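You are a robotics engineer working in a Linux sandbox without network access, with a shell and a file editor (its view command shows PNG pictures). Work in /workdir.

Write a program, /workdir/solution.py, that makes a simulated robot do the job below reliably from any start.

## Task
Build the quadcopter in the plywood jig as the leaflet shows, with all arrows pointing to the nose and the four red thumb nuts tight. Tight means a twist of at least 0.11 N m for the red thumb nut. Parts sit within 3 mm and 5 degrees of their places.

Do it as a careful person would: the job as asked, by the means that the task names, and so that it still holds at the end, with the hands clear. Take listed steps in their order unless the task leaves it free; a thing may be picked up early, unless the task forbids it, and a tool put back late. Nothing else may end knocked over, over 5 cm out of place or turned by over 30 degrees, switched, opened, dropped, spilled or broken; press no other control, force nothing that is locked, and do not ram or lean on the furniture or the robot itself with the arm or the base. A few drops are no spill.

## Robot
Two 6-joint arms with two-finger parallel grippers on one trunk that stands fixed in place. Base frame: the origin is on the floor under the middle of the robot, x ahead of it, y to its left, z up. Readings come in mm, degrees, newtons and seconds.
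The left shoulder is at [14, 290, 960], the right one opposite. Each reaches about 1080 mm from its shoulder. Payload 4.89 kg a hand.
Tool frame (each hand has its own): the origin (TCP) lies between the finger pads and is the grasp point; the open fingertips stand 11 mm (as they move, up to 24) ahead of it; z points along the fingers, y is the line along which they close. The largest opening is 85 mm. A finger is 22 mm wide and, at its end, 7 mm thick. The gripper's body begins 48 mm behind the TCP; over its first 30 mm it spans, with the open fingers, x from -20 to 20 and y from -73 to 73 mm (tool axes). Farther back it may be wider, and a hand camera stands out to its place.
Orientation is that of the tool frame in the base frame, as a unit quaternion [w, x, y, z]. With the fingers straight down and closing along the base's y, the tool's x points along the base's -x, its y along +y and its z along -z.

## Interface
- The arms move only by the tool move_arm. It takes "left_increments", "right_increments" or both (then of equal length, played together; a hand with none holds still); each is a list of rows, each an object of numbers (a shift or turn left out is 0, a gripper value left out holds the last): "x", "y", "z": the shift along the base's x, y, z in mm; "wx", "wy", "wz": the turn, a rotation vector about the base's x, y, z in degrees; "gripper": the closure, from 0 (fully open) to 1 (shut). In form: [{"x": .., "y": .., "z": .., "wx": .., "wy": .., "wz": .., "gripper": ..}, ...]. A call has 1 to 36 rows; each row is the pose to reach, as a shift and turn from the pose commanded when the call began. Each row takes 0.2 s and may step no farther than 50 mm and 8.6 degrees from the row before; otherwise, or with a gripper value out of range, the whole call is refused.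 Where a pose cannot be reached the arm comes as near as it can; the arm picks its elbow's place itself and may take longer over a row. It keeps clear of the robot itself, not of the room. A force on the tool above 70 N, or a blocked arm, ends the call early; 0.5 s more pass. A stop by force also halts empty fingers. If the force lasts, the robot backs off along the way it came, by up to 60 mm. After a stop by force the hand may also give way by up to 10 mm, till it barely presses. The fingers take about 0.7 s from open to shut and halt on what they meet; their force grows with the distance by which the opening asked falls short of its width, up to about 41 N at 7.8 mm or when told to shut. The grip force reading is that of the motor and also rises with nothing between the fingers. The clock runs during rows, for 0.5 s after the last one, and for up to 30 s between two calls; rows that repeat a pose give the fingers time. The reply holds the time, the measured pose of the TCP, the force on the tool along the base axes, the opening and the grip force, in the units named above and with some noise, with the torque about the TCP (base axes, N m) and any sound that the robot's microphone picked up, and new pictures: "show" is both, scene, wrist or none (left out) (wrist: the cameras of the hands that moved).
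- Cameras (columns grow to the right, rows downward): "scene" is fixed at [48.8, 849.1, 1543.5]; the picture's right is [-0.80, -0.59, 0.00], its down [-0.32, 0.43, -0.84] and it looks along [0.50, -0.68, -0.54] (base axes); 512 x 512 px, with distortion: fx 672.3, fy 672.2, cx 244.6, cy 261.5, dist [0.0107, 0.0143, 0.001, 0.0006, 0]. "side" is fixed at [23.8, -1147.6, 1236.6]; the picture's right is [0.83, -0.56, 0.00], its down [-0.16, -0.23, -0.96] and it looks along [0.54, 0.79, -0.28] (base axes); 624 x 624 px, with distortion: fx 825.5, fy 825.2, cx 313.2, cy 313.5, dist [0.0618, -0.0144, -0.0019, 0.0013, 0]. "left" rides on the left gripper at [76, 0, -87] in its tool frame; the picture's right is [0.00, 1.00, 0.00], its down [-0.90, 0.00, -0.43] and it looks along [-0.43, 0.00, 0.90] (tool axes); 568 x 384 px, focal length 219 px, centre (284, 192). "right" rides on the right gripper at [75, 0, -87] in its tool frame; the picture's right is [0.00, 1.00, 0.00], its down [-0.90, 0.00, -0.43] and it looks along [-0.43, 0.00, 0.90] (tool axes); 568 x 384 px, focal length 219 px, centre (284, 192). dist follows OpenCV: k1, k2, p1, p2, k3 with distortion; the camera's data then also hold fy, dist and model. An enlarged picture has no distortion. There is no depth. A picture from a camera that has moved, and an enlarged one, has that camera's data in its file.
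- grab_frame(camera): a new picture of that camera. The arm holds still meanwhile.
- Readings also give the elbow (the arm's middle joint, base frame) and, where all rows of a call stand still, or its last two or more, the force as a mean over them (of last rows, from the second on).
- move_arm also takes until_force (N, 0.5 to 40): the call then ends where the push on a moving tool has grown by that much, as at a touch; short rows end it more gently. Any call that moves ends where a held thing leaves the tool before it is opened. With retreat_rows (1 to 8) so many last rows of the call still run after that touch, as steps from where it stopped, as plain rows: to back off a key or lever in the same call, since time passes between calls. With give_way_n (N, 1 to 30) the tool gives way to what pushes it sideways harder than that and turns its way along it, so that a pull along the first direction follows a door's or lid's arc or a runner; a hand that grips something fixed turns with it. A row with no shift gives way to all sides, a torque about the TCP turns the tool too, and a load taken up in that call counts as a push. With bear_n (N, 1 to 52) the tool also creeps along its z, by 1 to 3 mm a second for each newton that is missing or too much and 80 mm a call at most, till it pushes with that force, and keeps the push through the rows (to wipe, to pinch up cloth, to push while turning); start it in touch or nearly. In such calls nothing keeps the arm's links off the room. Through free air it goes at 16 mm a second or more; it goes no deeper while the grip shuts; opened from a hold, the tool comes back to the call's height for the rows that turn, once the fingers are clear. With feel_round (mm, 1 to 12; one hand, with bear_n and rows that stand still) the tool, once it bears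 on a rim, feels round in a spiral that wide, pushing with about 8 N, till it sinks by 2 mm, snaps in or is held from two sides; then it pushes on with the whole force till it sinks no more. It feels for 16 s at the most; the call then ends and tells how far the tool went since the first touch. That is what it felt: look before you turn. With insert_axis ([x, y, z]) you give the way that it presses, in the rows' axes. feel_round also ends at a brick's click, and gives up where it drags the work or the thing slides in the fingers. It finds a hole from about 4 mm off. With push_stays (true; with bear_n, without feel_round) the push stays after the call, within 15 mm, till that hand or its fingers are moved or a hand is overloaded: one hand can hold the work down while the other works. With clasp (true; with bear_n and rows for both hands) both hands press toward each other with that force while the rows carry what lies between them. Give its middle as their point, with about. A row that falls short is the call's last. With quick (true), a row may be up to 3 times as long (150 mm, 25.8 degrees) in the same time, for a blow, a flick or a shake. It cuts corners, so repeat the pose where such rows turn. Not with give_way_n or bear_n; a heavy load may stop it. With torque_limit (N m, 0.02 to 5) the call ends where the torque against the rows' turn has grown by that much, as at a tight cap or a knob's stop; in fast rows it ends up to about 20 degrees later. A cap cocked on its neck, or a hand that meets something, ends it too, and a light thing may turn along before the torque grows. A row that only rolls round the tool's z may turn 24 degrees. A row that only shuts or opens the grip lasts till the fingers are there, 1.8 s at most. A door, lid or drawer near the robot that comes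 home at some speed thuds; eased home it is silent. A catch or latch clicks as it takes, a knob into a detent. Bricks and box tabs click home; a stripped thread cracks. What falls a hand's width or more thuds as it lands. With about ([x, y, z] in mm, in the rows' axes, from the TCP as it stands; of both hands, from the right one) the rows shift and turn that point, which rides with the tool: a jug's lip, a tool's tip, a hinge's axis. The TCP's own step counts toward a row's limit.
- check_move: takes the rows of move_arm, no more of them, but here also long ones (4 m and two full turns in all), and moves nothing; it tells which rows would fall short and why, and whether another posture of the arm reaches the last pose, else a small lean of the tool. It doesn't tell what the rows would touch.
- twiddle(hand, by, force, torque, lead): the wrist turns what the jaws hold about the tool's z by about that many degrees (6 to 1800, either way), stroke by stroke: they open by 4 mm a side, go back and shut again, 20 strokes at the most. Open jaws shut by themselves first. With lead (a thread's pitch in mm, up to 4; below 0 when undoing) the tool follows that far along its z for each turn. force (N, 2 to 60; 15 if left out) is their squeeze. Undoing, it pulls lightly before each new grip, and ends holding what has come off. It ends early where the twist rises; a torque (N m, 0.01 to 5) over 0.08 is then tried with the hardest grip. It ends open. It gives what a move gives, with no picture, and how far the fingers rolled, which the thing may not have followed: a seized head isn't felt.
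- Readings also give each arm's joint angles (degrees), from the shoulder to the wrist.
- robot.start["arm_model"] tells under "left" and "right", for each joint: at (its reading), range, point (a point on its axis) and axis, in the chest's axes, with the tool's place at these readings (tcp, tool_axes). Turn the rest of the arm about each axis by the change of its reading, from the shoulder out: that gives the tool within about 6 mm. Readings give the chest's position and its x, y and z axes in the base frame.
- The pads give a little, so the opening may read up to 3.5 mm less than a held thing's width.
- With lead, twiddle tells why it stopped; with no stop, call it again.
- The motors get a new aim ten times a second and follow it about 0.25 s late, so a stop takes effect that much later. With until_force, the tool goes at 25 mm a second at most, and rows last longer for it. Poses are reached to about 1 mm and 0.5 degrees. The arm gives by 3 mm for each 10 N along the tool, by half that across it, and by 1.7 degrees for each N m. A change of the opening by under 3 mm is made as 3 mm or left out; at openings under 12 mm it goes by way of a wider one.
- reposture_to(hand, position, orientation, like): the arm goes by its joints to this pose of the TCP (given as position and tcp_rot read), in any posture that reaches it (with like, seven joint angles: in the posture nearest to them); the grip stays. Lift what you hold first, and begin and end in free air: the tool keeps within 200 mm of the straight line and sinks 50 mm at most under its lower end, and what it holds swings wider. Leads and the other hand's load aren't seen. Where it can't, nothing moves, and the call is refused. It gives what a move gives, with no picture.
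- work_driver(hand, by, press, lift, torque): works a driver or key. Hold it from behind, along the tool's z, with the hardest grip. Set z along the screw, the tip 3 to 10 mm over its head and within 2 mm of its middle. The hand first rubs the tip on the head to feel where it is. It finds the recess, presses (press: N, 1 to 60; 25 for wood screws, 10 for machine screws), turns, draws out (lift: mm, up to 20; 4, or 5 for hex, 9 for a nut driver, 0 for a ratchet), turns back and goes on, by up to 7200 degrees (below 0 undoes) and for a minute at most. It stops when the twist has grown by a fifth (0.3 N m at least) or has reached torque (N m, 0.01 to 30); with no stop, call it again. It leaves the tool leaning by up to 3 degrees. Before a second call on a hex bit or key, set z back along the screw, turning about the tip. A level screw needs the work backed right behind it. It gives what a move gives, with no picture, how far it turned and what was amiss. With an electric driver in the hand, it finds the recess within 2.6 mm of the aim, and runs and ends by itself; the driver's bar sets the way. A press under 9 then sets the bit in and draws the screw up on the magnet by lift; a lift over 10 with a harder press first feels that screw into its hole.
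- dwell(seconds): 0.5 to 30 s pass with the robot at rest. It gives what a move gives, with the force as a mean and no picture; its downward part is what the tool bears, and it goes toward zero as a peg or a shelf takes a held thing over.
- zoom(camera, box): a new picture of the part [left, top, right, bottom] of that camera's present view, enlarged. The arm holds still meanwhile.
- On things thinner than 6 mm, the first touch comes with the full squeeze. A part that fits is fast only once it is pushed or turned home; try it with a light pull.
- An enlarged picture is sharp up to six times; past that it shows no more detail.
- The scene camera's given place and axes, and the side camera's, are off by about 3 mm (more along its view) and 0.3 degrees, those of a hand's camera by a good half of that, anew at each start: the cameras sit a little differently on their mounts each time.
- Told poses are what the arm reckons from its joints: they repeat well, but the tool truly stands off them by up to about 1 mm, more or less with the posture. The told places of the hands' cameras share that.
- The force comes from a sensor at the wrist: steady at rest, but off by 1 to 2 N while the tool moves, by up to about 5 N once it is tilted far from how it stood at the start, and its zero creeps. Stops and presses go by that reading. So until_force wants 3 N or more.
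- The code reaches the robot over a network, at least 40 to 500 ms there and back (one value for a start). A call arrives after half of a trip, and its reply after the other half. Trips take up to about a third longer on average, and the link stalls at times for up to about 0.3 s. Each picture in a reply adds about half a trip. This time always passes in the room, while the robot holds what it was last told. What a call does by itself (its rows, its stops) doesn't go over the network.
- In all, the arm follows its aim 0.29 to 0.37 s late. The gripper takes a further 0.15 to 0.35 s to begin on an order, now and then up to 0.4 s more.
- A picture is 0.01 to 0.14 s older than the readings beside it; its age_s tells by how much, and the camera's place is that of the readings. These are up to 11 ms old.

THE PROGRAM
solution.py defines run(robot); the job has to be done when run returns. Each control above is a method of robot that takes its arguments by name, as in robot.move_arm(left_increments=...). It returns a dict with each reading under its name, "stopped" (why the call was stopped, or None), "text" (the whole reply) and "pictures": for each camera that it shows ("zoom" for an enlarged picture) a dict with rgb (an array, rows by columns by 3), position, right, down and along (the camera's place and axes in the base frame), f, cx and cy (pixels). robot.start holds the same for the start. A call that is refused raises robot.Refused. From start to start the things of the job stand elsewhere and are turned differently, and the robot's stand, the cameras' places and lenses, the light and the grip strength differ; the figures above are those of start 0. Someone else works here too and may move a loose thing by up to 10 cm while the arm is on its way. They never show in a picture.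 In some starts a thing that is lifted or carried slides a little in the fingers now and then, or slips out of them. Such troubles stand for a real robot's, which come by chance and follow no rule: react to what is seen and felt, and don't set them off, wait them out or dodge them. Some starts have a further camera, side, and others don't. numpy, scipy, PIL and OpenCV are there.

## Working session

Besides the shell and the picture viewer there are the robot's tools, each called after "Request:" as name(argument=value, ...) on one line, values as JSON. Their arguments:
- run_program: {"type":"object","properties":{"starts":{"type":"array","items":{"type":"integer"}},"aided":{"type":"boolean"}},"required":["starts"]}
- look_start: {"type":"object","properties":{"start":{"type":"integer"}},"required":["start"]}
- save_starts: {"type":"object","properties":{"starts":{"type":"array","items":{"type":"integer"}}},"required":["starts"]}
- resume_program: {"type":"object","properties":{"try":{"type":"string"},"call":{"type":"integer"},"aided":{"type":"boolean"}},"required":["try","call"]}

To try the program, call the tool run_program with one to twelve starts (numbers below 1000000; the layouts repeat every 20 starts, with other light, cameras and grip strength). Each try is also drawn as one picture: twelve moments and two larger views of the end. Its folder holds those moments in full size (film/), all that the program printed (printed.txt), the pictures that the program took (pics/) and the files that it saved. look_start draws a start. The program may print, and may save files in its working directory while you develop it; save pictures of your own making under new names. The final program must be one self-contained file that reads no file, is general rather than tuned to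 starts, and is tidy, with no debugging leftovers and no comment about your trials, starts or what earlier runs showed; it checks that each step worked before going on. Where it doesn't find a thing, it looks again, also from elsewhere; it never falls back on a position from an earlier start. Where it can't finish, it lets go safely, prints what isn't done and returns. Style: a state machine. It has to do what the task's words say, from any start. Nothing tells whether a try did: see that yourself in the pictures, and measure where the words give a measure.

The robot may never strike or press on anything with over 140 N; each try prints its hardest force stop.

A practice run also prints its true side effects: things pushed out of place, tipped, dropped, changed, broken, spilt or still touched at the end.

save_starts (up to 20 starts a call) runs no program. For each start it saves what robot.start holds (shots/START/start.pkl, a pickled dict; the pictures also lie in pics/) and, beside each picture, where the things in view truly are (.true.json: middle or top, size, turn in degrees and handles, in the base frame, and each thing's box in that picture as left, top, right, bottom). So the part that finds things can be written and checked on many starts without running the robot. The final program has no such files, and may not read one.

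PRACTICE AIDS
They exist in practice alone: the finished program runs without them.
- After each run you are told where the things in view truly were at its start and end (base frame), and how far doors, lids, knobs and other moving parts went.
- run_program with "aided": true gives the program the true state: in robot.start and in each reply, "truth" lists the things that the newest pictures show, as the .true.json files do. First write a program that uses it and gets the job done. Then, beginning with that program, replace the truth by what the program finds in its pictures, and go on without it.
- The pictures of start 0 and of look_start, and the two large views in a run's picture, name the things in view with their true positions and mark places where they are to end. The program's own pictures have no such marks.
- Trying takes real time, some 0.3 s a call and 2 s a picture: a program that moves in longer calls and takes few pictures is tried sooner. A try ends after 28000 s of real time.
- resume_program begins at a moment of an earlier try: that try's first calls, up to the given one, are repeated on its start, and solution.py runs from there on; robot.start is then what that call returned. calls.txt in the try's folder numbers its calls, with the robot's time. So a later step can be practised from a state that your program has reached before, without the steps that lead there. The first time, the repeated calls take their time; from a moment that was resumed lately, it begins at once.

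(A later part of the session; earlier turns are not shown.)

```bash
cd /workdir; cat src/50_room.py src/55_planning.py src/60_bench.py
```

```text
# ---------------------------------------------------------------- reach

ARM_BASE = {"left": np.array([60.0, 420.0, 960.0]), "right": np.array([60.0, -420.0, 960.0])}
WRIST_OFFSET = {"left": -134.0, "right": 134.0}
HAND_LENGTH, WRIST_LINK = 242.0, 100.0
LEAST_STRETCH, EASY_STRETCH, FULL_STRETCH, FULL_ROLL = 200.0, 770.0, 815.5, 168.0
LOWEST_FOREARM = BOARD_LEVEL + 100

# stretch: from the shoulder to the forearm's end.  height: of that end.  roll: the last joint's angle.
Posture = namedtuple("Posture", "stretch height roll")


def wrist_frame(side, point, axis):
    """The wrist's pose with the TCP at a point and the fingers along an axis: the tool's axes at no roll."""
    wrist = point - HAND_LENGTH * axis
    x, y = (wrist - ARM_BASE[side])[:2]
    azimuth = np.arctan2(y, x) - np.arcsin(np.clip(WRIST_OFFSET[side] / np.hypot(x, y), -1, 1))
    inward = unit(np.cross([-np.sin(azimuth), np.cos(azimuth), 0], axis))
    frame = shift(*wrist)
    frame[:3, :3] = np.c_[inward, np.cross(axis, inward), axis]
    return frame


def posture(side, tool):
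    wrist = wrist_frame(side, place(tool), tool[:3, 2])
    end = apply(wrist, [WRIST_LINK, 0, 0])
    stretch = np.sqrt(max(norm(end - ARM_BASE[side]) ** 2 - WRIST_OFFSET[side] ** 2, 0))
    return Posture(stretch, end[2], -heading(inverse(wrist) @ tool))


def tool_pose(side, point, axis, roll):
    return wrist_frame(side, point, axis) @ shift(z=HAND_LENGTH) @ turn(z=-roll)


def strain(side, tool, full_roll=FULL_ROLL):
    """0 for a pose that the arm takes with ease, more toward its limits and infinite beyond."""
    stretch, height, roll = posture(side, tool)
    if not LEAST_STRETCH < stretch < FULL_STRETCH or height < LOWEST_FOREARM or abs(roll) > full_roll:
        return np.inf
    reaching = max(0, (stretch - EASY_STRETCH) / (FULL_STRETCH - EASY_STRETCH))
    return 4 * reaching ** 2 + 8 * reaching ** 12 + (roll / full_roll) ** 4


def line(side, start, end, pace, turn_pace=7.0):
    """Poses from one tool pose on to another, in steps, rolling the way that the wrist can."""
    rolls = posture(side, start).roll, posture(side, end).roll
    angle = max(norm(rotation_vector(end @ inverse(start))), abs(rolls[1] - rolls[0]))
    count = int(max(norm(place(end) - place(start)) / pace, angle / turn_pace)) + 1
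    while True:
        poses = [tool_pose(side, (1 - s) * place(start) + s * place(end), unit((1 - s) * start[:3, 2] + s * end[:3, 2]),
                           (1 - s) * rolls[0] + s * rolls[1]) for s in np.linspace(0, 1, count + 1)]
        if all(norm(difference(b, a)[3:]) < turn_pace + 1 for a, b in zip(poses, poses[1:])):
            return poses[1:]
        count += 1 + count // 4


# ---------------------------------------------------------------- clearance

TOUCHING, AMPLE_GAP = 0.5, 9.0


def edge_points(blocks, step=3.0):
    """Points along the edges of blocks."""
    points = []
    for low, high in np.asarray(blocks, float):
        for axis in range(3):
            ticks = list(zip(low, high))
            ticks[axis] = np.linspace(low[axis], high[axis], int((high[axis] - low[axis]) / step) + 2)
            points += itertools.product(*ticks)
    return np.array(points)


def corner_points(blocks):
    return np.array([point for low, high in np.asarray(blocks, float) for point in itertools.product(*zip(low, high))])


def distance(points, blocks):
    """The least distance from points to blocks, below 0 inside."""
    if not len(points) or not len(blocks):
        return np.inf
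    excess = np.maximum(blocks[:, None, 0] - points, points - blocks[:, None, 1])
    return (np.sqrt((np.maximum(excess, 0) ** 2).sum(2)) + np.minimum(excess.max(2), 0)).min()


class Solid:
    """Blocks in their own frame."""

    def __init__(self, blocks):
        self.blocks = np.asarray(blocks, float)
        self.corners = corner_points(blocks)
        self.low, self.high = self.corners.min(0), self.corners.max(0)

    def edges(self):
        return edge_points(self.blocks)


@functools.cache
def part_solid(kind):
    return Solid(MODELS[kind].blocks)


@functools.cache
def hand_solid(narrow, wide):
    """The room that the hand takes while the fingers move between two openings."""
    both = np.array([gripper_blocks(narrow), gripper_blocks(wide)])
    return Solid([*np.stack([both[:, :, 0].min(0), both[:, :, 1].max(0)], 1), *HAND_BLOCKS])


class Obstacle:
    """A solid at a pose, or with no solid just points."""

    def __init__(self, pose, solid=None, points=None):
        self.inward, self.solid = inverse(pose), solid
        self.points = apply(pose, solid.edges if solid else points)

    def gap(self, pose, solid):
        """The distance to a solid at a pose: exact up to AMPLE_GAP, and at most that."""
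        points = (self.points - place(pose)) @ pose[:3, :3]
        near = ((points > solid.low - AMPLE_GAP) & (points < solid.high + AMPLE_GAP)).all(1)
        gap = min(AMPLE_GAP, distance(points[near], solid.blocks))
        return min(gap, distance(apply(self.inward @ pose, solid.corners), self.solid.blocks)) if self.solid else gap


def crowding(pose, solid, obstacles):
    """0 for a solid with ample room, more as things come near and infinite where it touches one."""
    total = 0.0
    for obstacle in obstacles:
        gap = obstacle.gap(pose, solid)
        if gap < TOUCHING:
            return np.inf
        total += 6 * (1 - gap / AMPLE_GAP) ** 3
    return total

# ---------------------------------------------------------------- choosing a hand and a grasp

SIDES = ("left", "right")
CARRY_HEIGHT = 75.0  # over the board, for the lowest point of the hand and its load
TWIDDLE_ROLL = 75.0  # leaves the wrist room for a stroke either way

# The fingers close across the part's x, turned by `yaw`, at `x` along it, with the camera
# toward its -x.  tips: how high over the part's underside the fingertips may end, best first.
# deeper: how much lower they go where the ground lets them.
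Grip = namedtuple("Grip", "yaw x width tips cost deeper")


def grips(yaws, width, tips, x=0.0, cost=0.0, deeper=0.0):
    return [Grip(yaw, x, width, tips, cost, deeper) for yaw in yaws]


ARM_GRIPS = [Grip(yaw, way * x, 14.2, (-3, 1), turned + outward, 0)
             for yaw, way, turned in ((0, 1, 0), (180, -1, 5)) for x, outward in ((81, 0), (111, 2.5))]
GRIPS = {
    "stud plate": grips(range(0, 360, 90), 68, (16,), x=32) + grips(range(0, 360, 90), 68, (16,), x=-32, cost=3),
    "orange arm": ARM_GRIPS, "blue arm": ARM_GRIPS,
    "speed controller": grips((0, 180), 42, (2.5,)),
    "flight controller": grips(range(0, 360, 90), 39, (2,)),
    "video transmitter": grips((0, 180), 32, (4.5,)),
    "camera pod": grips((0, 180), 35, (9, 15)),
    "spacer": grips([0], 12, (9, 16, 21)),
    "battery deck": grips([0], 46, (1.5,), deeper=6),
    "thumb nut": grips([0], 15.5, (4.5,))}
TILTS = (0, 10, -10, 20, -20, 30, -30, 40, -40, 47, -47)

# pose: the tool's in the part's frame.  opening: that of the fingers on their way down.
Grasp = namedtuple("Grasp", "cost grip pose width opening tilt")
# start, goal: the part's poses, in the variants of its symmetry that suit the grasp.
Plan = namedtuple("Plan", "cost side grasp start goal")


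@functools.cache
def grasps(kind):
    """All ways to hold a part, best first."""
    itself, found = Obstacle(np.eye(4), part_solid(kind)), []
    for grip, tilt, (slack, tightness) in itertools.product(GRIPS[kind], TILTS, ((14, 0), (7, 1.5))):
        for rank, tips in enumerate(grip.tips):
            lowest_corner = np.array([6 * np.clip(tilt / 30, -1, 1), 0, -FINGER_WIDTH / 2 * abs(np.sin(np.radians(tilt)))])
            pose = (turn(z=grip.yaw) @ shift(*([grip.x, 0, tips] - lowest_corner)) @ turn(y=tilt)
                    @ FINGERS_DOWN @ shift(z=-fingertip_lead(grip.width)))
            opening = grip.width + slack
            if itself.gap(pose, hand_solid(opening, opening)) > 2:
                cost = grip.cost + 1.5 * rank + tightness + 2 * bool(tilt) + 0.6 * (tilt / 10) ** 2
                found.append(Grasp(cost, grip, pose, grip.width, opening, tilt))
    return sorted(found, key=lambda grasp: grasp.cost)


def variants(kind, pose):
    """The poses in which a part looks and fits the same."""
    turns = range(0, 360, 15) if MODELS[kind].round else (0, 180) if kind == "battery deck" else (0,)
    return [pose @ turn(z=angle) for angle in turns]


def best_site(kind, side, sites, grasp, obstacles, bound, full_roll=FULL_ROLL):
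    """The cheapest (cost, pose), below a bound, among (cost, pose) sites of a part held by a grasp."""
    reachable = []
    for cost, pose in sites:
        tool = pose @ grasp.pose
        lift = BOARD_LEVEL + CARRY_HEIGHT + 7 - pose[2, 3] - part_solid(kind).low[2]
        cost += max(strain(side, tool, full_roll), strain(side, shift(z=lift) @ tool))
        reachable.append((cost, pose, tool))
    best = (np.inf, None)
    for cost, pose, tool in sorted(reachable, key=lambda site: site[0]):
        if cost >= min(bound, best[0] - 0.3):
            break
        cost += crowding(tool, hand_solid(grasp.width, grasp.opening), obstacles)
        if cost < best[0]:
            best = (cost, pose)
    return best


def plan_transfer(kind, start, goals, obstacles, prejudice, screw_on=False):
    """The best way to carry a part to one of the (cost, pose) goals with one hand, or None.

    prejudice(side, grasp) is a further cost.
    """
    starts = [(0, pose) for pose in variants(kind, start)]
    goals = [(cost, variant) for cost, pose in goals for variant in variants(kind, pose)]
    best = Plan(60.0, None, None, None, None)
    for grasp, side in itertools.product(grasps(kind), SIDES):
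        cost = grasp.cost + prejudice(side, grasp)
        if cost >= best.cost or (screw_on and grasp.tilt):
            continue
        pick_cost, pick = best_site(kind, side, starts, grasp, obstacles, best.cost - cost)
        if cost + pick_cost < best.cost:
            goal_cost, goal = best_site(kind, side, goals, grasp, obstacles, best.cost - cost - pick_cost,
                                        TWIDDLE_ROLL if screw_on else FULL_ROLL)
            if cost + pick_cost + goal_cost < best.cost:
                best = Plan(cost + pick_cost + goal_cost, side, grasp, pick, goal)
    return best if best.side else None

# ---------------------------------------------------------------- what is known about the bench

TRAY_THICKNESS = 6.5
# In the jig's frame: where loose parts may lie, and places to put one down, nearest first.
BENCH_LOW, BENCH_HIGH = np.array([-340.0, -420.0]), np.array([205.0, 455.0])
SPOTS = sorted((spot for spot in itertools.product(range(-15, 176, 30), range(-330, 391, 30)) if norm(spot) > 80), key=norm)
FURNITURE_SOLID, JIG_SOLID, LEAFLET_SOLID = Solid(FURNITURE), Solid(JIG.blocks), Solid(LEAFLET.blocks)

# With no seat, the part is only put down elsewhere.
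Move = namedtuple("Move", "part seat plan")


class Part:
    def __init__(self, kind, pose, score=1.0):
        self.kind, self.pose, self.score = kind, pose, score
        self.model, self.solid = MODELS[kind], part_solid(kind)
        self.tight = False

    @property
    def middle(self):
        return apply(self.pose, (self.solid.low + self.solid.high) / 2)

    @property
    def corners(self):
        return apply(self.pose, self.solid.corners)

    @property
    def body(self):
        return self.pose, self.model.blocks

    def obstacle(self):
        return Obstacle(self.pose, self.solid)

    def clashes(self, other):
        """Whether this sighting is likely to be a piece of another part, or the same part again."""
        if {self.kind, other.kind} == {"stud plate", "battery deck"} or self.kind == other.kind:
            return norm((self.middle - other.middle)[:2]) < min(1.8 * self.solid.high[1], 20)
        flattened = other.solid.blocks + [[0, 0, -50], [0, 0, 50]]
        return self.model.round and distance(apply(inverse(other.pose), [self.middle]), flattened) < 2


class Bench:
    """The jig, what is fitted in it and what lies around it."""

    def __init__(self, jig):
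        self.jig = jig
        self.plate = jig @ shift(z=RAIL_TOP)
        self.leaflet = self.leaflet_at(-155)
        self.trays = np.zeros((0, 3))
        self.loose, self.fitted = [], []

    # ------------------------------------------------------------ places

    @property
    def level(self):
        return self.jig[2, 3] - BOARD_THICKNESS

    def local(self, points):
        return apply(inverse(self.jig), points)

    def ground(self, point):
        """The height of the board, a tray or the bench under a point."""
        if np.abs(self.local(point)[:2]).max() < 126:
            return self.jig[2, 3]
        on_tray = np.count_nonzero(np.linalg.norm((self.trays - point)[:, :2], axis=1) < 12) > 20
        return self.level + TRAY_THICKNESS * on_tray

    def on_bench(self, points):
        """Whether points lie over the part of the bench that the leaflet leaves free."""
        local, sheet = self.local(points)[..., :2], apply(inverse(self.leaflet), points)
        return ((local > BENCH_LOW) & (local < BENCH_HIGH)).all(-1) & ((sheet[..., 2] > 0) | (sheet[..., 1] > 212))

    def leaflet_at(self, x):
        return self.jig @ shift(x, -64, -BOARD_THICKNESS) @ turn(y=60)

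    def seated(self, seats):
        """The parts as they lie in these seats."""
        return [Part(seat.kind, self.plate @ seat.pose) for seat in seats]

    def obstacles(self, *but):
        fixed = [Obstacle(self.jig, FURNITURE_SOLID), Obstacle(self.jig, JIG_SOLID), Obstacle(self.leaflet, LEAFLET_SOLID),
                 Obstacle(np.eye(4), points=self.trays)]
        return fixed + [part.obstacle() for part in self.seated(self.fitted) + self.loose if part not in but]

    # ------------------------------------------------------------ progress

    def empty_seats(self):
        return [seat for seat in SEATS if seat not in self.fitted]

    def next_seats(self):
        """The seats that the first unfinished step has left."""
        empty = self.empty_seats()
        return [seat for seat in empty if any(seat in step and empty[0] in step for step in STEPS)]

    def missing(self):
        """How many of each kind are neither fitted nor known to lie about."""
        return COUNTS - Counter(thing.kind for thing in self.fitted + self.loose)

    # ------------------------------------------------------------ measuring

    def relocate(self, measured, expected):
        """Correct the jig and the plate by what one of them was found to be off."""
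        correction = measured @ inverse(expected)
        self.jig, self.plate = correction @ self.jig, correction @ self.plate

    def measure_work(self, sights):
        """Measure the assembly, or else the empty jig, in (view, bodies that hide it) sights."""
        parts = self.seated(self.fitted)
        pieces = [(moved(part.model.edges, seat.pose), [other.body for other in parts if other is not part])
                  for seat, part in zip(self.fitted, parts)] or [(moved(JIG.edges, inverse(self.plate) @ self.jig), [])]
        pieces = [(view, edges, bodies + more) for view, more in sights for edges, bodies in pieces]
        fit = fit_pieces(pieces, self.plate, (2, 2, 1.5, 0.05, 0.05, 0.5), (2.5, 1.5, 1, 0.6, 0.4))
        if fit.support < 0.5:
            fit = max(fit, fit_pieces(pieces, self.plate, (8, 8, 1.5, 0.05, 0.05, 3), (12, 8, 6, 4, 2.5, 1.5, 1, 0.6, 0.4)),
                      key=lambda fit: fit.support)
        if fit.support > 0.35:
            self.relocate(fit.pose, self.plate)

    def measure_surroundings(self, views):
        """Measure the jig, the leaflet and the trays in views from high above."""
        self.relocate(fit_edges(JIG.edges, self.jig, views, (3, 3, 3, 0.02, 0.02, 1), (3, 2, 1, 0.6)).pose, self.jig)
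        leaflet = max((fit_edges(LEAFLET.edges, self.leaflet_at(x), views, (15, 15, 0.1, 0.01, 0.01, 3), (16, 10, 6, 3, 2, 1),
                                 axes=self.jig[:3, :3]) for x in (-155, -172)), key=lambda fit: fit.support)
        if leaflet.support > 0.4:
            self.leaflet = leaflet.pose
        reach = apply(self.jig, [(x, y, 0) for x, y in itertools.product(*zip(BENCH_LOW, BENCH_HIGH))])
        xs, ys = (np.arange(low, high, 4.0) for low, high in zip(reach.min(0)[:2], reach.max(0)[:2]))
        wood = plan_view(map(Colours, views), "wood", xs, ys, self.level + TRAY_THICKNESS) > 0.6
        rows, columns = np.nonzero(cv2.morphologyEx(wood.astype(np.uint8), cv2.MORPH_OPEN, np.ones((3, 3))))
        points = np.c_[xs[rows], ys[columns], np.full(len(rows), self.level + TRAY_THICKNESS)]
        self.trays = points[self.on_bench(points) & (np.abs(self.local(points)[:, :2]).max(1) > 136)]

    def sight(self, kinds, views):
        """The upright parts of these kinds that seem to show in views from one place."""
        colours, eye, found = [Colours(view) for view in views], views[0].eye, []
        frame = list(itertools.product(*zip((0, 0), PICTURE_SIZE)))
        seen = np.concatenate([view.on_level(frame, self.level)[:, :2] for view in views])
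        for kind in kinds:
            most = COUNTS[kind] + (4 if kind == "spacer" else 1)
            for score, pose in search(MODELS[kind], colours, seen.min(0), seen.max(0), self.level + LONG_PARTS.get(kind, 0), most):
                if score > 0.6:
                    rise = 0 if kind in LONG_PARTS else self.ground(place(pose)) - self.level
                    match = refine(kind, shift(*(eye - place(pose)) * rise / (eye[2] - pose[2, 3])) @ pose, colours)
                    found.append(Part(kind, match.pose, match.score))
        return found

    def take_stock(self, sightings, views):
        """Keep the best of the known parts and new sightings.  One that the views don't confirm counts for little."""
        for part in self.loose:
            if any(view.sees(part.corners).all() for view in views):
                part.score = min(part.score, 0.4)
        candidates, self.loose = self.loose + sightings, []
        for part in sorted(candidates, key=lambda part: -part.score - 0.3 * (not part.model.round)):
            if (self.missing()[part.kind] and part.score > 0.35 and self.on_bench(part.middle)
                    and not any(part.clashes(other) for other in self.loose + self.seated(self.fitted))):
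                self.loose.append(part)

    # ------------------------------------------------------------ planning

    def next_move(self, prejudice):
        """The Move that fits a part of the present step, or else one that makes that possible, or None."""
        pairs = [(part, seat) for seat in self.next_seats() for part in self.loose if part.kind == seat.kind]
        moves = [Move(part, seat, self.plan_fitting(part, part.pose, seat, prejudice)) for part, seat in pairs]
        moves = [move for move in moves if move.plan]
        if moves:
            choices = Counter(move.part for move in moves)
            return min(moves, key=lambda move: (choices[move.part], move.plan.cost))
        in_the_way = [other for part, seat in pairs for other in self.blockers(part, seat)]
        neighbours = [other for part, seat in pairs for other in self.loose if other is not part
                      and (other.obstacle().gap(part.pose, part.solid) < AMPLE_GAP or norm(other.middle - part.middle) < 70)]
        for part in dict.fromkeys(in_the_way + [part for part, _ in pairs] + neighbours):
            plan = self.plan_putting_down(part, prejudice)
            if plan:
                return Move(part, None, plan)
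        return None

    def blockers(self, part, seat):
        """The other loose parts that lie where a part is to go."""
        return [other for other in self.loose
                if other is not part and other.obstacle().gap(self.plate @ seat.pose, part.solid) < 1.5]

    def plan_fitting(self, part, start, seat, prejudice):
        if self.blockers(part, seat):
            return None
        return plan_transfer(part.kind, start, [(0, self.plate @ seat.pose)], self.obstacles(part), prejudice,
                             screw_on=part.kind == "thumb nut")

    def free_places(self, part):
        """For each spot on the board or the bare bench with room for a part, its poses there."""
        taken = self.obstacles(part)[2:] + [other.obstacle() for other in self.seated(self.empty_seats())]
        middle = (part.solid.low + part.solid.high) / 2
        for x, y in SPOTS:
            poses = []
            for yaw in [0] if part.model.round else range(0, 360, 45):
                pose = self.jig @ level_pose(x, y, 0, yaw) @ shift(-middle[0], -middle[1], -part.solid.low[2])
                from_middle = np.abs(self.local(apply(pose, part.solid.edges))[:, :2]).max(1)
                on_board = from_middle.max() < 122
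                pose = pose if on_board else shift(z=-BOARD_THICKNESS) @ pose
                if ((on_board or from_middle.min() > 134) and self.on_bench(apply(pose, 1.1 * part.solid.corners)).all()
                        and all(obstacle.gap(pose, part.solid) > 6 for obstacle in taken)):
                    poses.append(pose)
            if poses and norm((apply(poses[0], middle) - part.middle)[:2]) > 40:
                yield poses

    def plan_putting_down(self, part, prejudice):
        """A plan to put a part down where it is in nobody's way and can be taken to a seat, or None."""
        seats, obstacles, options = [seat for seat in self.empty_seats() if seat.kind == part.kind], self.obstacles(part), []
        for poses in itertools.islice(self.free_places(part), 14):
            for plan in filter(None, (plan_transfer(part.kind, part.pose, [(0, pose)], obstacles, prejudice) for pose in poses)):
                onward = (self.plan_fitting(part, plan.goal, seat, lambda side, grasp: 0) for seat in seats)
                options += [(plan.cost + other.cost, plan) for other in itertools.islice(filter(None, onward), 1)]
            if len(options) > 5:
                break
        return min(options, key=lambda option: option[0])[1] if options else None
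```

```bash
cd /workdir; cat src/70_hand.py src/80_builder.py
```

```text
# ---------------------------------------------------------------- one arm with its gripper and camera

ROWS_PER_CALL = 36
FINGER_BOXES = ([142, 192, 426, 384], [213, 288, 355, 384])
SURVEY_BOXES = ([40, 20, 324, 212], [244, 20, 528, 212])
PAD_GIVE = 4.5  # the opening may read this much less than a held part's width


class Halted(Exception):
    """A move through what should be free air was cut short."""


class Dropped(Exception):
    """The held part is no longer between the fingers."""


class Hand:
    def __init__(self, robot, side):
        self.robot, self.side = robot, side
        self.mount = None
        self.offset = np.zeros(6)  # from the told pose to the one that the camera's data imply
        self.held_width = 0.0
        self.note(robot.start)
        self.lose_track()

    def note(self, reply):
        w, x, y, z = reply[f"{self.side}_tcp_rot"]
        self.told = shift(*reply[f"{self.side}_position"])
        self.told[:3, :3] = Rotation.from_quat([x, y, z, w]).as_matrix()
        self.opening = reply[f"{self.side}_width"]
        return reply

    def lose_track(self):
        """The commanded pose is not known any more.  The readings after the next free moves will tell it."""
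        self.commanded, self.free_moves = self.told, 0

    @property
    def pose(self):
        """Where the tool is."""
        return nudged(self.told, self.offset)

    @property
    def aim(self):
        """Where the tool was last sent.  The arm takes a pose only to about a millimetre."""
        return nudged(self.commanded, self.offset)

    # ------------------------------------------------------------ moving

    def play(self, poses, opening=None, **options):
        """Run one call with a row for each pose.  Gives why it was stopped, or None."""
        steps = [difference(pose, self.aim) for pose in poses]
        rows = [dict(zip(("x", "y", "z", "wx", "wy", "wz"), step.round(3).tolist())) for step in steps]
        if opening is not None:
            rows[0]["gripper"] = float(np.clip(1 - opening / WIDE_OPEN, 0, 1))
        reply = self.note(self.robot.move_arm(**{f"{self.side}_increments": rows}, **options))
        self.commanded, stopped = nudged(self.commanded, steps[-1]), reply["stopped"]
        if self.held_width and self.opening < self.held_width - PAD_GIVE:
            self.lose_track()
            raise Dropped
        if stopped and "as was asked" in stopped:
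            self.commanded[2, 3] = self.told[2, 3]
        elif stopped or "bear_n" in options or "out of reach" in reply["text"]:
            self.lose_track()
        return stopped

    def move(self, *poses, pace=40.0, opening=None):
        """Go through free air by way of these poses."""
        path = [self.aim]
        for pose in poses:
            path += line(self.side, path[-1], pose, pace) if norm(difference(pose, path[-1])) > 0.01 else []
        path = path[1:] + path[-1:]
        while path:
            count = sum(1 for _ in itertools.takewhile(
                lambda pose: norm(difference(pose, self.aim)[3:]) < 160, path[:ROWS_PER_CALL]))
            stopped = self.play(path[:count], opening)
            if stopped or norm(difference(path[count - 1], self.pose)) > 15:
                self.lose_track()
                raise Halted(stopped or "the arm fell short")
            path, opening = path[count:], None
        self.free_moves += 1
        self.commanded = nudged(self.commanded, max(0.2, 1 / self.free_moves) * difference(self.told, self.commanded))

    def feel_down(self, tool, legs, force):
        """Go straight down to a tool pose until a touch.  A leg is (height over it, step size)."""
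        heights = [self.aim[2, 3] - tool[2, 3]] * 3
        for end, step in legs:
            if end < heights[-1]:
                heights += np.linspace(heights[-1], end, int(np.ceil((heights[-1] - end) / step)) + 1)[1:].tolist()
        path = [shift(z=height) @ tool for height in heights]
        return any(self.play(path[first:first + ROWS_PER_CALL], until_force=force)
                   for first in range(0, len(path), ROWS_PER_CALL))

    def feel_round(self):
        """Bear down and circle until the held part sinks."""
        self.play([self.aim] * 3, bear_n=8, feel_round=2.5, insert_axis=[0, 0, -1])

    def twiddle(self, **options):
        reply = self.note(self.robot.twiddle(hand=self.side, **options))
        self.held_width = 0.0
        self.lose_track()
        return reply

    def shut_on(self, width):
        """Shut the fingers.  Gives whether they met something of that width."""
        self.play([self.aim] * 2, opening=0)
        self.held_width = width if -PAD_GIVE < self.opening - width < 2 else 0.0
        return bool(self.held_width)

    def open_to(self, opening):
        self.held_width = 0.0
        self.play([self.aim] * 2, opening)

    # ------------------------------------------------------------ looking

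    def picture(self, box):
        picture = self.robot.zoom(camera=self.side, box=[int(round(edge)) for edge in box])["pictures"]["zoom"]
        self.offset = difference(View(picture).tool, self.told)
        return picture

    def view(self, box):
        return View(self.picture(box), CAMERA if self.mount is None else self.mount, max(self.opening, self.held_width))

    def look(self, points, margin=6.0):
        """A view enlarged to take in these points, with a margin in mm."""
        local = apply(inverse(self.pose @ (CAMERA if self.mount is None else self.mount)), points)
        depths = np.maximum(local[:, 2:], 20)
        low = np.maximum((PICTURE_SIZE / 2 + FOCAL * (local[:, :2] - margin) / depths).min(0), 0)
        high = np.minimum((PICTURE_SIZE / 2 + FOCAL * (local[:, :2] + margin) / depths).max(0), PICTURE_SIZE)
        size = PICTURE_SIZE * np.clip(((high - low) / PICTURE_SIZE).max(), 1 / 6, 1)
        corner = np.clip((low + high - size) / 2, 0, PICTURE_SIZE - size)
        return self.view([*corner, *(corner + size)])

    def calibrate(self):
        """Find out how the camera sits on the hand, if that is not known yet."""
        if self.mount is None and self.opening > WIDE_OPEN - 1:
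            self.mount = camera_mount([self.picture(box) for box in FINGER_BOXES])
# ---------------------------------------------------------------- the state machine

PARKED = {"left": shift(400, 470, 1080) @ FINGERS_DOWN, "right": shift(380, -440, 1080) @ FINGERS_DOWN}
# Where to look for the jig, in the base frame.
JIG_STATIONS = [("left", 780, 100), ("left", 640, 300), ("right", 780, -200), ("left", 600, 0), ("right", 600, -300)]
# Where to look for parts, in the jig's frame: at first, and for what did not show from there.
SURVEY_STATIONS = [("left", 85, -220), ("left", -60, -220), ("left", -60, 0), ("left", 85, 0),
                   ("right", 85, 280), ("right", -60, 280), ("right", -230, 300)]
OTHER_STATIONS = [("right", 10, 370), ("right", 140, 360), ("right", -150, 370), ("right", -150, 180), ("right", 10, 160),
                  ("right", 140, 140), ("left", 140, -90), ("left", 10, -110), ("left", -130, -100), ("left", -130, -310),
                  ("left", 10, -330), ("left", 140, -310)]

SEAT_TOLERANCE = 2.2
NUT_PERCH = 4.5  # how far above its seat a nut meets the thread
THREAD_PITCH, TIGHT_TORQUE, FINAL_TORQUE = 0.7, 0.125, 0.2


def overlook(side, target, yaw, height, least_slant=0):
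    """A tool pose whose camera sees a target from a height, as steeply as the arm's reach allows."""
    for slant in range(least_slant, 50, 5):
        tool = level_pose(*target, yaw) @ turn(y=-slant) @ shift(-45, 0, height / np.cos(np.radians(slant)))
        tool = tool @ FINGERS_DOWN @ shift(*-place(CAMERA))
        if strain(side, tool) < 2:
            break
    return tool


class Builder:
    """Each state is a method that gives the next state."""

    def __init__(self, robot):
        self.robot = robot
        self.hands = {side: Hand(robot, side) for side in SIDES}
        self.hand, self.parked = self.hands["left"], set()
        self.bench = self.part = self.seat = self.plan = None
        self.held = None  # the held part's pose in the tool frame, as last measured
        self.gripped = None  # the same when it was taken, or after it last slid
        self.tries = Counter()  # since the last part was fitted
        self.trouble = None

    def run(self):
        state = self.find_jig
        while state:
            try:
                state = state()
            except Dropped:
                state = self.recover
            except (Halted, self.robot.Refused):
                state = self.report if self.exhausted("halt", 10) else self.back_off

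    def exhausted(self, what, most):
        """Count a try.  Gives whether it is one too many."""
        self.tries[what] += 1
        return self.tries[what] > most

    # ------------------------------------------------------------ getting about

    def use(self, side):
        """Work with this hand from now on, with the other one out of the way."""
        for other in SIDES:
            if other != side:
                self.park(other)
        self.parked.discard(side)
        self.hand = self.hands[side]

    def park(self, side):
        if side not in self.parked:
            self.hand = self.hands[side]
            self.travel(PARKED[side])
            self.parked.add(side)

    def raised(self, tool):
        """The tool pose, raised as far as needed to pass over everything on the bench."""
        points = hand_solid(0, WIDE_OPEN).corners
        if self.held is not None:
            points = np.r_[points, apply(self.held, self.part.solid.corners)]
        board = self.bench.jig[2, 3] if self.bench else BOARD_LEVEL
        return shift(z=max(0, board + CARRY_HEIGHT - apply(tool, points)[:, 2].min())) @ tool

    def forward(self, tool):
        """The tool pose, drawn as far from the leaflet as needed to turn freely."""
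        if not self.bench:
            return tool
        return shift(*max(0, -30 - self.bench.local(place(tool))[0]) * self.bench.jig[:3, 0]) @ tool

    def travel(self, goal, opening=None):
        """Go up, across and down to a tool pose."""
        hand, pace = self.hand, 40 if self.held is None else 22
        start, end = self.raised(hand.aim), self.raised(goal)
        far = norm(difference(end, start)[:2]) > 120 or norm(difference(end, start)[3:]) > 20
        route = [start, self.forward(start), self.forward(end), end] if far else [start, end]
        across = [self.raised(pose) for a, b in zip(route, route[1:]) if norm(difference(a, b)) > 1
                  for pose in line(hand.side, a, b, 0.8 * pace)]
        if norm(difference(start, hand.aim)) > 3 and opening is not None:
            hand.move(start)
        hand.move(start, *across, goal, pace=pace, opening=opening)

    def rise(self):
        self.hand.move(self.raised(shift(z=10) @ self.hand.aim), pace=12)

    def back_off(self):
        """A move was cut short.  Try it once more, and then another way."""
        self.rise()
        if self.trouble or self.tries["halt"] > 6:
            return self.give_up("the arm is blocked")
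        if self.held is not None:
            return self.put_back if self.tries["halt"] % 2 == 0 else self.align if self.seat else self.put_down
        if self.plan:
            self.blame_grasp()
        return self.choose if self.bench else self.find_jig

    # ------------------------------------------------------------ finding the work

    def find_jig(self):
        for side, x, y in JIG_STATIONS:
            self.use(side)
            self.travel(overlook(side, (x, y, BOARD_LEVEL), 0, 350, least_slant=15), WIDE_OPEN)
            self.hand.calibrate()
            views = [self.hand.view(box) for box in SURVEY_BOXES]
            for match in search(JIG, list(map(Colours, views)), (x - 170, y - 300), (x + 200, y + 300), BOARD_LEVEL, 2):
                fit = fit_edges(JIG.edges, match.pose, views, (8, 8, 8, 0.05, 0.05, 4), (8, 5, 3, 2, 1, 0.6))
                if match.score > 0.55 and fit.support > 0.4 and fit.count > 100:
                    self.bench = Bench(fit.pose)
                    return self.survey
        return self.give_up("the jig was not found")

    def scan(self, side, x, y, height=320):
        """Views of the bench around a place in the jig's frame."""
        jig = self.bench.jig
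        self.use(side)
        self.travel(overlook(side, apply(jig, [x, y, -BOARD_THICKNESS]), heading(jig) + 180, height), WIDE_OPEN)
        self.hand.calibrate()
        return [self.hand.view(box) for box in SURVEY_BOXES]

    def survey(self):
        bench = self.bench
        scans = [self.scan(*station) for station in SURVEY_STATIONS]
        bench.measure_surroundings([view for views in scans for view in views])
        bench.take_stock([part for views in scans for part in bench.sight(MODELS, views)], [])
        return self.choose

    def look_for(self, kind, stations, height):
        """Take stock from one station after another until a part of this kind is seen well."""
        bench = self.bench
        for station in stations:
            views = self.scan(*station, height)
            bench.take_stock(bench.sight({seat.kind for seat in bench.empty_seats()}, views), views)
            if not bench.missing()[kind] and all(part.score > 0.62 for part in bench.loose if part.kind == kind):
                return

    def search_nearby(self):
        """The part is not where it was thought to be."""
        self.bench.loose.remove(self.part)
        x, y, _ = np.clip(self.bench.local(self.part.middle), [-230, -330, 0], [140, 370, 0])
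        self.look_for(self.part.kind, [(self.hand.side, x, y)], 320)
        return self.choose

    def search_again(self):
        """No part of the present step is known, or none can be taken."""
        kind = self.bench.next_seats()[0].kind
        if self.exhausted("search", 3):
            return self.give_up(f"the {kind} was not found" if self.bench.missing()[kind] else f"the {kind} cannot be taken")
        stations, height = (OTHER_STATIONS, 250) if self.tries["search"] == 2 else (SURVEY_STATIONS, 320)
        for part in self.bench.loose:
            part.score = min(part.score, 0.5) if part.kind == kind else part.score
        self.look_for(kind, sorted(stations, key=lambda station: station[0] != self.hand.side), height)
        return self.choose

    # ------------------------------------------------------------ picking up

    def prejudice(self, side, grasp):
        """A cost for changing hands, and for a grasp that has failed."""
        return 1.0 * (side != self.hand.side) + 3 * self.tries[grasp.grip] + 2 * self.tries[side, grasp.tilt, grasp.opening]

    def blame_grasp(self):
        grasp = self.plan.grasp
        self.tries.update([grasp.grip, (self.plan.side, grasp.tilt, grasp.opening)])

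    def choose(self):
        seats = self.bench.next_seats()
        if not seats:
            return self.finish
        if self.exhausted("choice", 16):
            return self.give_up(f"the {seats[0].kind} could not be fitted")
        move = self.bench.next_move(self.prejudice)
        if not move:
            return self.search_again
        self.part, self.seat, self.plan = move
        return self.approach

    def approach(self):
        """Look at the part from above, then from just over the grasp."""
        part, grasp = self.part, self.plan.grasp
        self.use(self.plan.side)
        hand, planned, variant = self.hand, part.pose, inverse(part.pose) @ self.plan.start
        obstacles, solid = self.bench.obstacles(), hand_solid(grasp.opening, grasp.opening)
        above = self.raised(self.plan.start @ grasp.pose)
        aside = [shift(*-way * unit(above[:3, 0] * [1, 1, 0])) @ above for way in (60, 30)]
        self.travel(next((pose for pose in aside if strain(hand.side, pose) < 3 and not crowding(pose, solid, obstacles)), above),
                    grasp.opening)
        first = hand.look(part.corners, margin=25)
        part.score, part.pose = refine(part.kind, planned, [Colours(first)])
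        if part.score < 0.45:
            return self.search_nearby
        if norm(difference(part.pose, planned)) > 7:
            return self.choose
        tool = part.pose @ variant @ grasp.pose
        hand.move(self.raised(tool), shift(z=22) @ tool)
        second = hand.look(part.corners)
        spread = (2, 2, 3, 2, 2, 3) if part.kind in LONG_PARTS else (2, 2, 2, 0.1, 0.1, 3)
        fit = fit_edges(part.model.edges, part.pose, [first, second], spread, (2, 1.5, 1, 0.6, 0.4))
        if fit_edges(part.model.edges, fit.pose, [second], (0.3,) * 6, (0.6, 0.4)).support < 0.4:
            self.blame_grasp()
            return self.choose
        part.pose = fit.pose
        self.plan = self.plan._replace(start=part.pose @ variant)
        return self.grasp

    def grasp(self):
        hand, grasp = self.hand, self.plan.grasp
        tool = self.plan.start @ grasp.pose
        hand.feel_down(tool, [(4, 2.5), (-grasp.grip.deeper, 1.5)], force=5)
        if hand.pose[2, 3] - tool[2, 3] < 2:
            if hand.shut_on(grasp.width):
                held = inverse(hand.pose) @ self.plan.start
                self.held = self.gripped = shift(y=-place(held @ grasp.pose)[1]) @ held  # the fingers centre it
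                return self.lift
            hand.open_to(grasp.opening)
        self.blame_grasp()
        self.rise()
        return self.choose

    def measure_held(self):
        """Measure how the part lies in the hand.  Gives whether it was seen there."""
        hand, model = self.hand, self.part.model
        points = apply(hand.pose @ self.held, model.edges.points)
        shown = ~hidden(place(hand.pose @ CAMERA), points, [(hand.pose, gripper_blocks(hand.held_width))])
        fit, has_moved = track_held(model, hand.look(points[shown] if shown.any() else points, margin=9), self.gripped)
        if fit.support < 0.35:
            return False
        self.held = fit.pose
        if has_moved:
            self.gripped = fit.pose
        return True

    def lift(self):
        self.hand.move(shift(z=30) @ self.hand.aim, pace=8)
        if not self.measure_held():
            return self.put_back
        return self.align if self.seat else self.put_down

    def recover(self):
        """The part has slipped out: it may have gone down its guides, or it lies below the hand."""
        self.part.pose = self.hand.pose @ self.held
        self.held, self.hand.held_width = None, 0.0
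        if self.trouble:
            return self.finish
        over_seat = self.seat and norm(difference(self.part.pose, self.goal())[:2]) < 5
        return self.release if over_seat else self.search_nearby

    # ------------------------------------------------------------ putting down

    def holding_at(self, pose, height=0.0):
        """The tool pose that holds the part at a height over a pose."""
        return shift(z=height) @ pose @ inverse(self.held)

    def put_back(self):
        """Return the part to where it was taken, to take it anew."""
        self.blame_grasp()
        self.plan = self.plan._replace(goal=self.plan.start)
        self.seat = None
        return self.put_down

    def put_down(self):
        goal = self.plan.goal
        self.travel(self.holding_at(goal, 15))
        self.measure_held()
        self.hand.feel_down(self.holding_at(goal), [(4, 3), (-5, 1)], force=4)
        self.part.pose = goal
        return self.release

    def release(self):
        self.held = None
        self.hand.open_to(min(self.plan.grasp.opening, self.plan.grasp.width + 9))
        self.rise()
        return self.finish if self.trouble else self.check if self.seat else self.choose

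    # ------------------------------------------------------------ fitting

    def goal(self):
        """The seat's pose as last measured, in the variant that was planned."""
        return min(variants(self.seat.kind, self.bench.plate @ self.seat.pose),
                   key=lambda pose: norm(difference(pose, self.plan.goal)))

    def short(self):
        """How far the held part is above its seat."""
        return (self.hand.pose @ self.held)[2, 3] - self.goal()[2, 3]

    def look_at_work(self):
        """A view of the assembly or the empty jig, with what the held part hides of it."""
        points = apply(self.bench.plate, spots((-80, 80), (60,), 0) if self.bench.fitted else spots((-125, 125), (125,), -8))
        view = self.hand.look(points[apply(inverse(self.hand.pose), points)[:, 0] > -150])
        return view, [(view.tool @ self.held, self.part.model.blocks)]

    def align(self):
        """Measure the work from two heights over the seat, and the part in the hand."""
        rise = self.seat.rise
        self.travel(self.raised(self.holding_at(self.goal(), rise + 25)))
        self.measure_held()
        sights = [self.look_at_work()]
        self.bench.measure_work(sights)
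        self.hand.move(self.holding_at(self.goal(), rise + 7), pace=12)
        self.bench.measure_work(sights + [self.look_at_work()])
        return self.insert if self.measure_held() else self.put_back

    def lower(self, pose, force):
        """Lower the held part to a pose until a touch.  Gives whether it has come home."""
        self.hand.feel_down(self.holding_at(pose), [(self.seat.rise - 3, 1), (4, 3), (-6, 1)], force)
        return self.short() < (NUT_PERCH + 1.7 if self.seat.kind == "thumb nut" else SEAT_TOLERANCE)

    def insert(self):
        """Lower the part onto its guides: gently, then firmly, and in a later try feeling round for them."""
        hand, rise = self.hand, self.seat.rise
        home = self.lower(self.goal(), 5) or self.lower(self.goal(), 8)
        if not home and self.measure_held() and self.tries["insert"] and self.short() > rise / 2:
            hand.feel_round()
            felt = difference(hand.pose @ self.held, self.goal())
            home = norm(felt[:2]) < 3 and self.lower(shift(*felt[:2]) @ self.goal(), 8)
        if self.seat.kind == "thumb nut" and home:
            return self.tighten
        if home or self.short() < rise / 2 and self.seat.kind != "thumb nut":
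            return self.release
        hand.move(self.holding_at(self.goal(), rise + 7), pace=5)
        if self.exhausted("insert", 2):
            del self.tries["insert"]
            return self.put_back
        return self.align

    def tighten(self):
        """Run the nut down its stud, from a grip square to the stud, until the wrist feels the torque."""
        hand, grasp = self.hand, self.plan.grasp
        askew = norm(difference(self.held, inverse(grasp.pose))) > 2
        height, self.held = np.clip(self.short(), 3, 6), None
        for call in range(5):
            if call or askew:
                hand.open_to(grasp.width + 9)
                hand.move(shift(z=max(height, 1)) @ self.goal() @ grasp.pose, pace=5)
            reply = hand.twiddle(by=1800, force=20, torque=TIGHT_TORQUE, lead=THREAD_PITCH)
            height -= THREAD_PITCH * float(reply["fingers rolled"]) / 360
            if "torque asked" in (reply["stopped"] or ""):
                hand.twiddle(by=120, force=20, torque=FINAL_TORQUE, lead=THREAD_PITCH)
                self.part.tight = True
                break
        return self.release

    def check(self):
        """See that the part lies in its seat."""
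        bench, part, goal = self.bench, self.part, self.goal()
        view = self.hand.look(apply(goal, part.solid.corners), margin=30)
        bench.measure_work([(view, [(goal, part.model.blocks)])])
        goal = self.goal()
        fit = measure_on_guides(part.model, view, goal, self.seat.rise, [other.body for other in bench.seated(bench.fitted)])
        part.pose = fit.pose
        if fit.support < 0.35:
            return self.search_nearby
        high = (apply(fit.pose, part.solid.corners) - apply(goal, part.solid.corners))[:, 2].mean() > 2.8
        if part.kind == "thumb nut" and (high or not part.tight):
            return self.give_up("a thumb nut does not go tight")
        if not high:
            bench.loose.remove(part)
            bench.fitted.append(self.seat)
            self.tries.clear()
        return self.choose

    # ------------------------------------------------------------ ending

    def give_up(self, trouble):
        self.trouble = self.trouble or trouble
        return self.finish if self.held is None else self.put_back

    def finish(self):
        for side in (self.hand.side, *SIDES):
            self.park(side)
        return self.report

    def report(self):
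        left = Counter(seat.kind for seat in (self.bench.empty_seats() if self.bench else SEATS))
        if left:
            print(f"Stopped because {self.trouble or 'the arm is blocked'}.  Not fitted:",
                  ", ".join(f"{count} x {kind}" for kind, count in left.items()))
        else:
            print("The quadcopter is built and its four thumb nuts are tight.")


def run(robot):
    Builder(robot).run()
```

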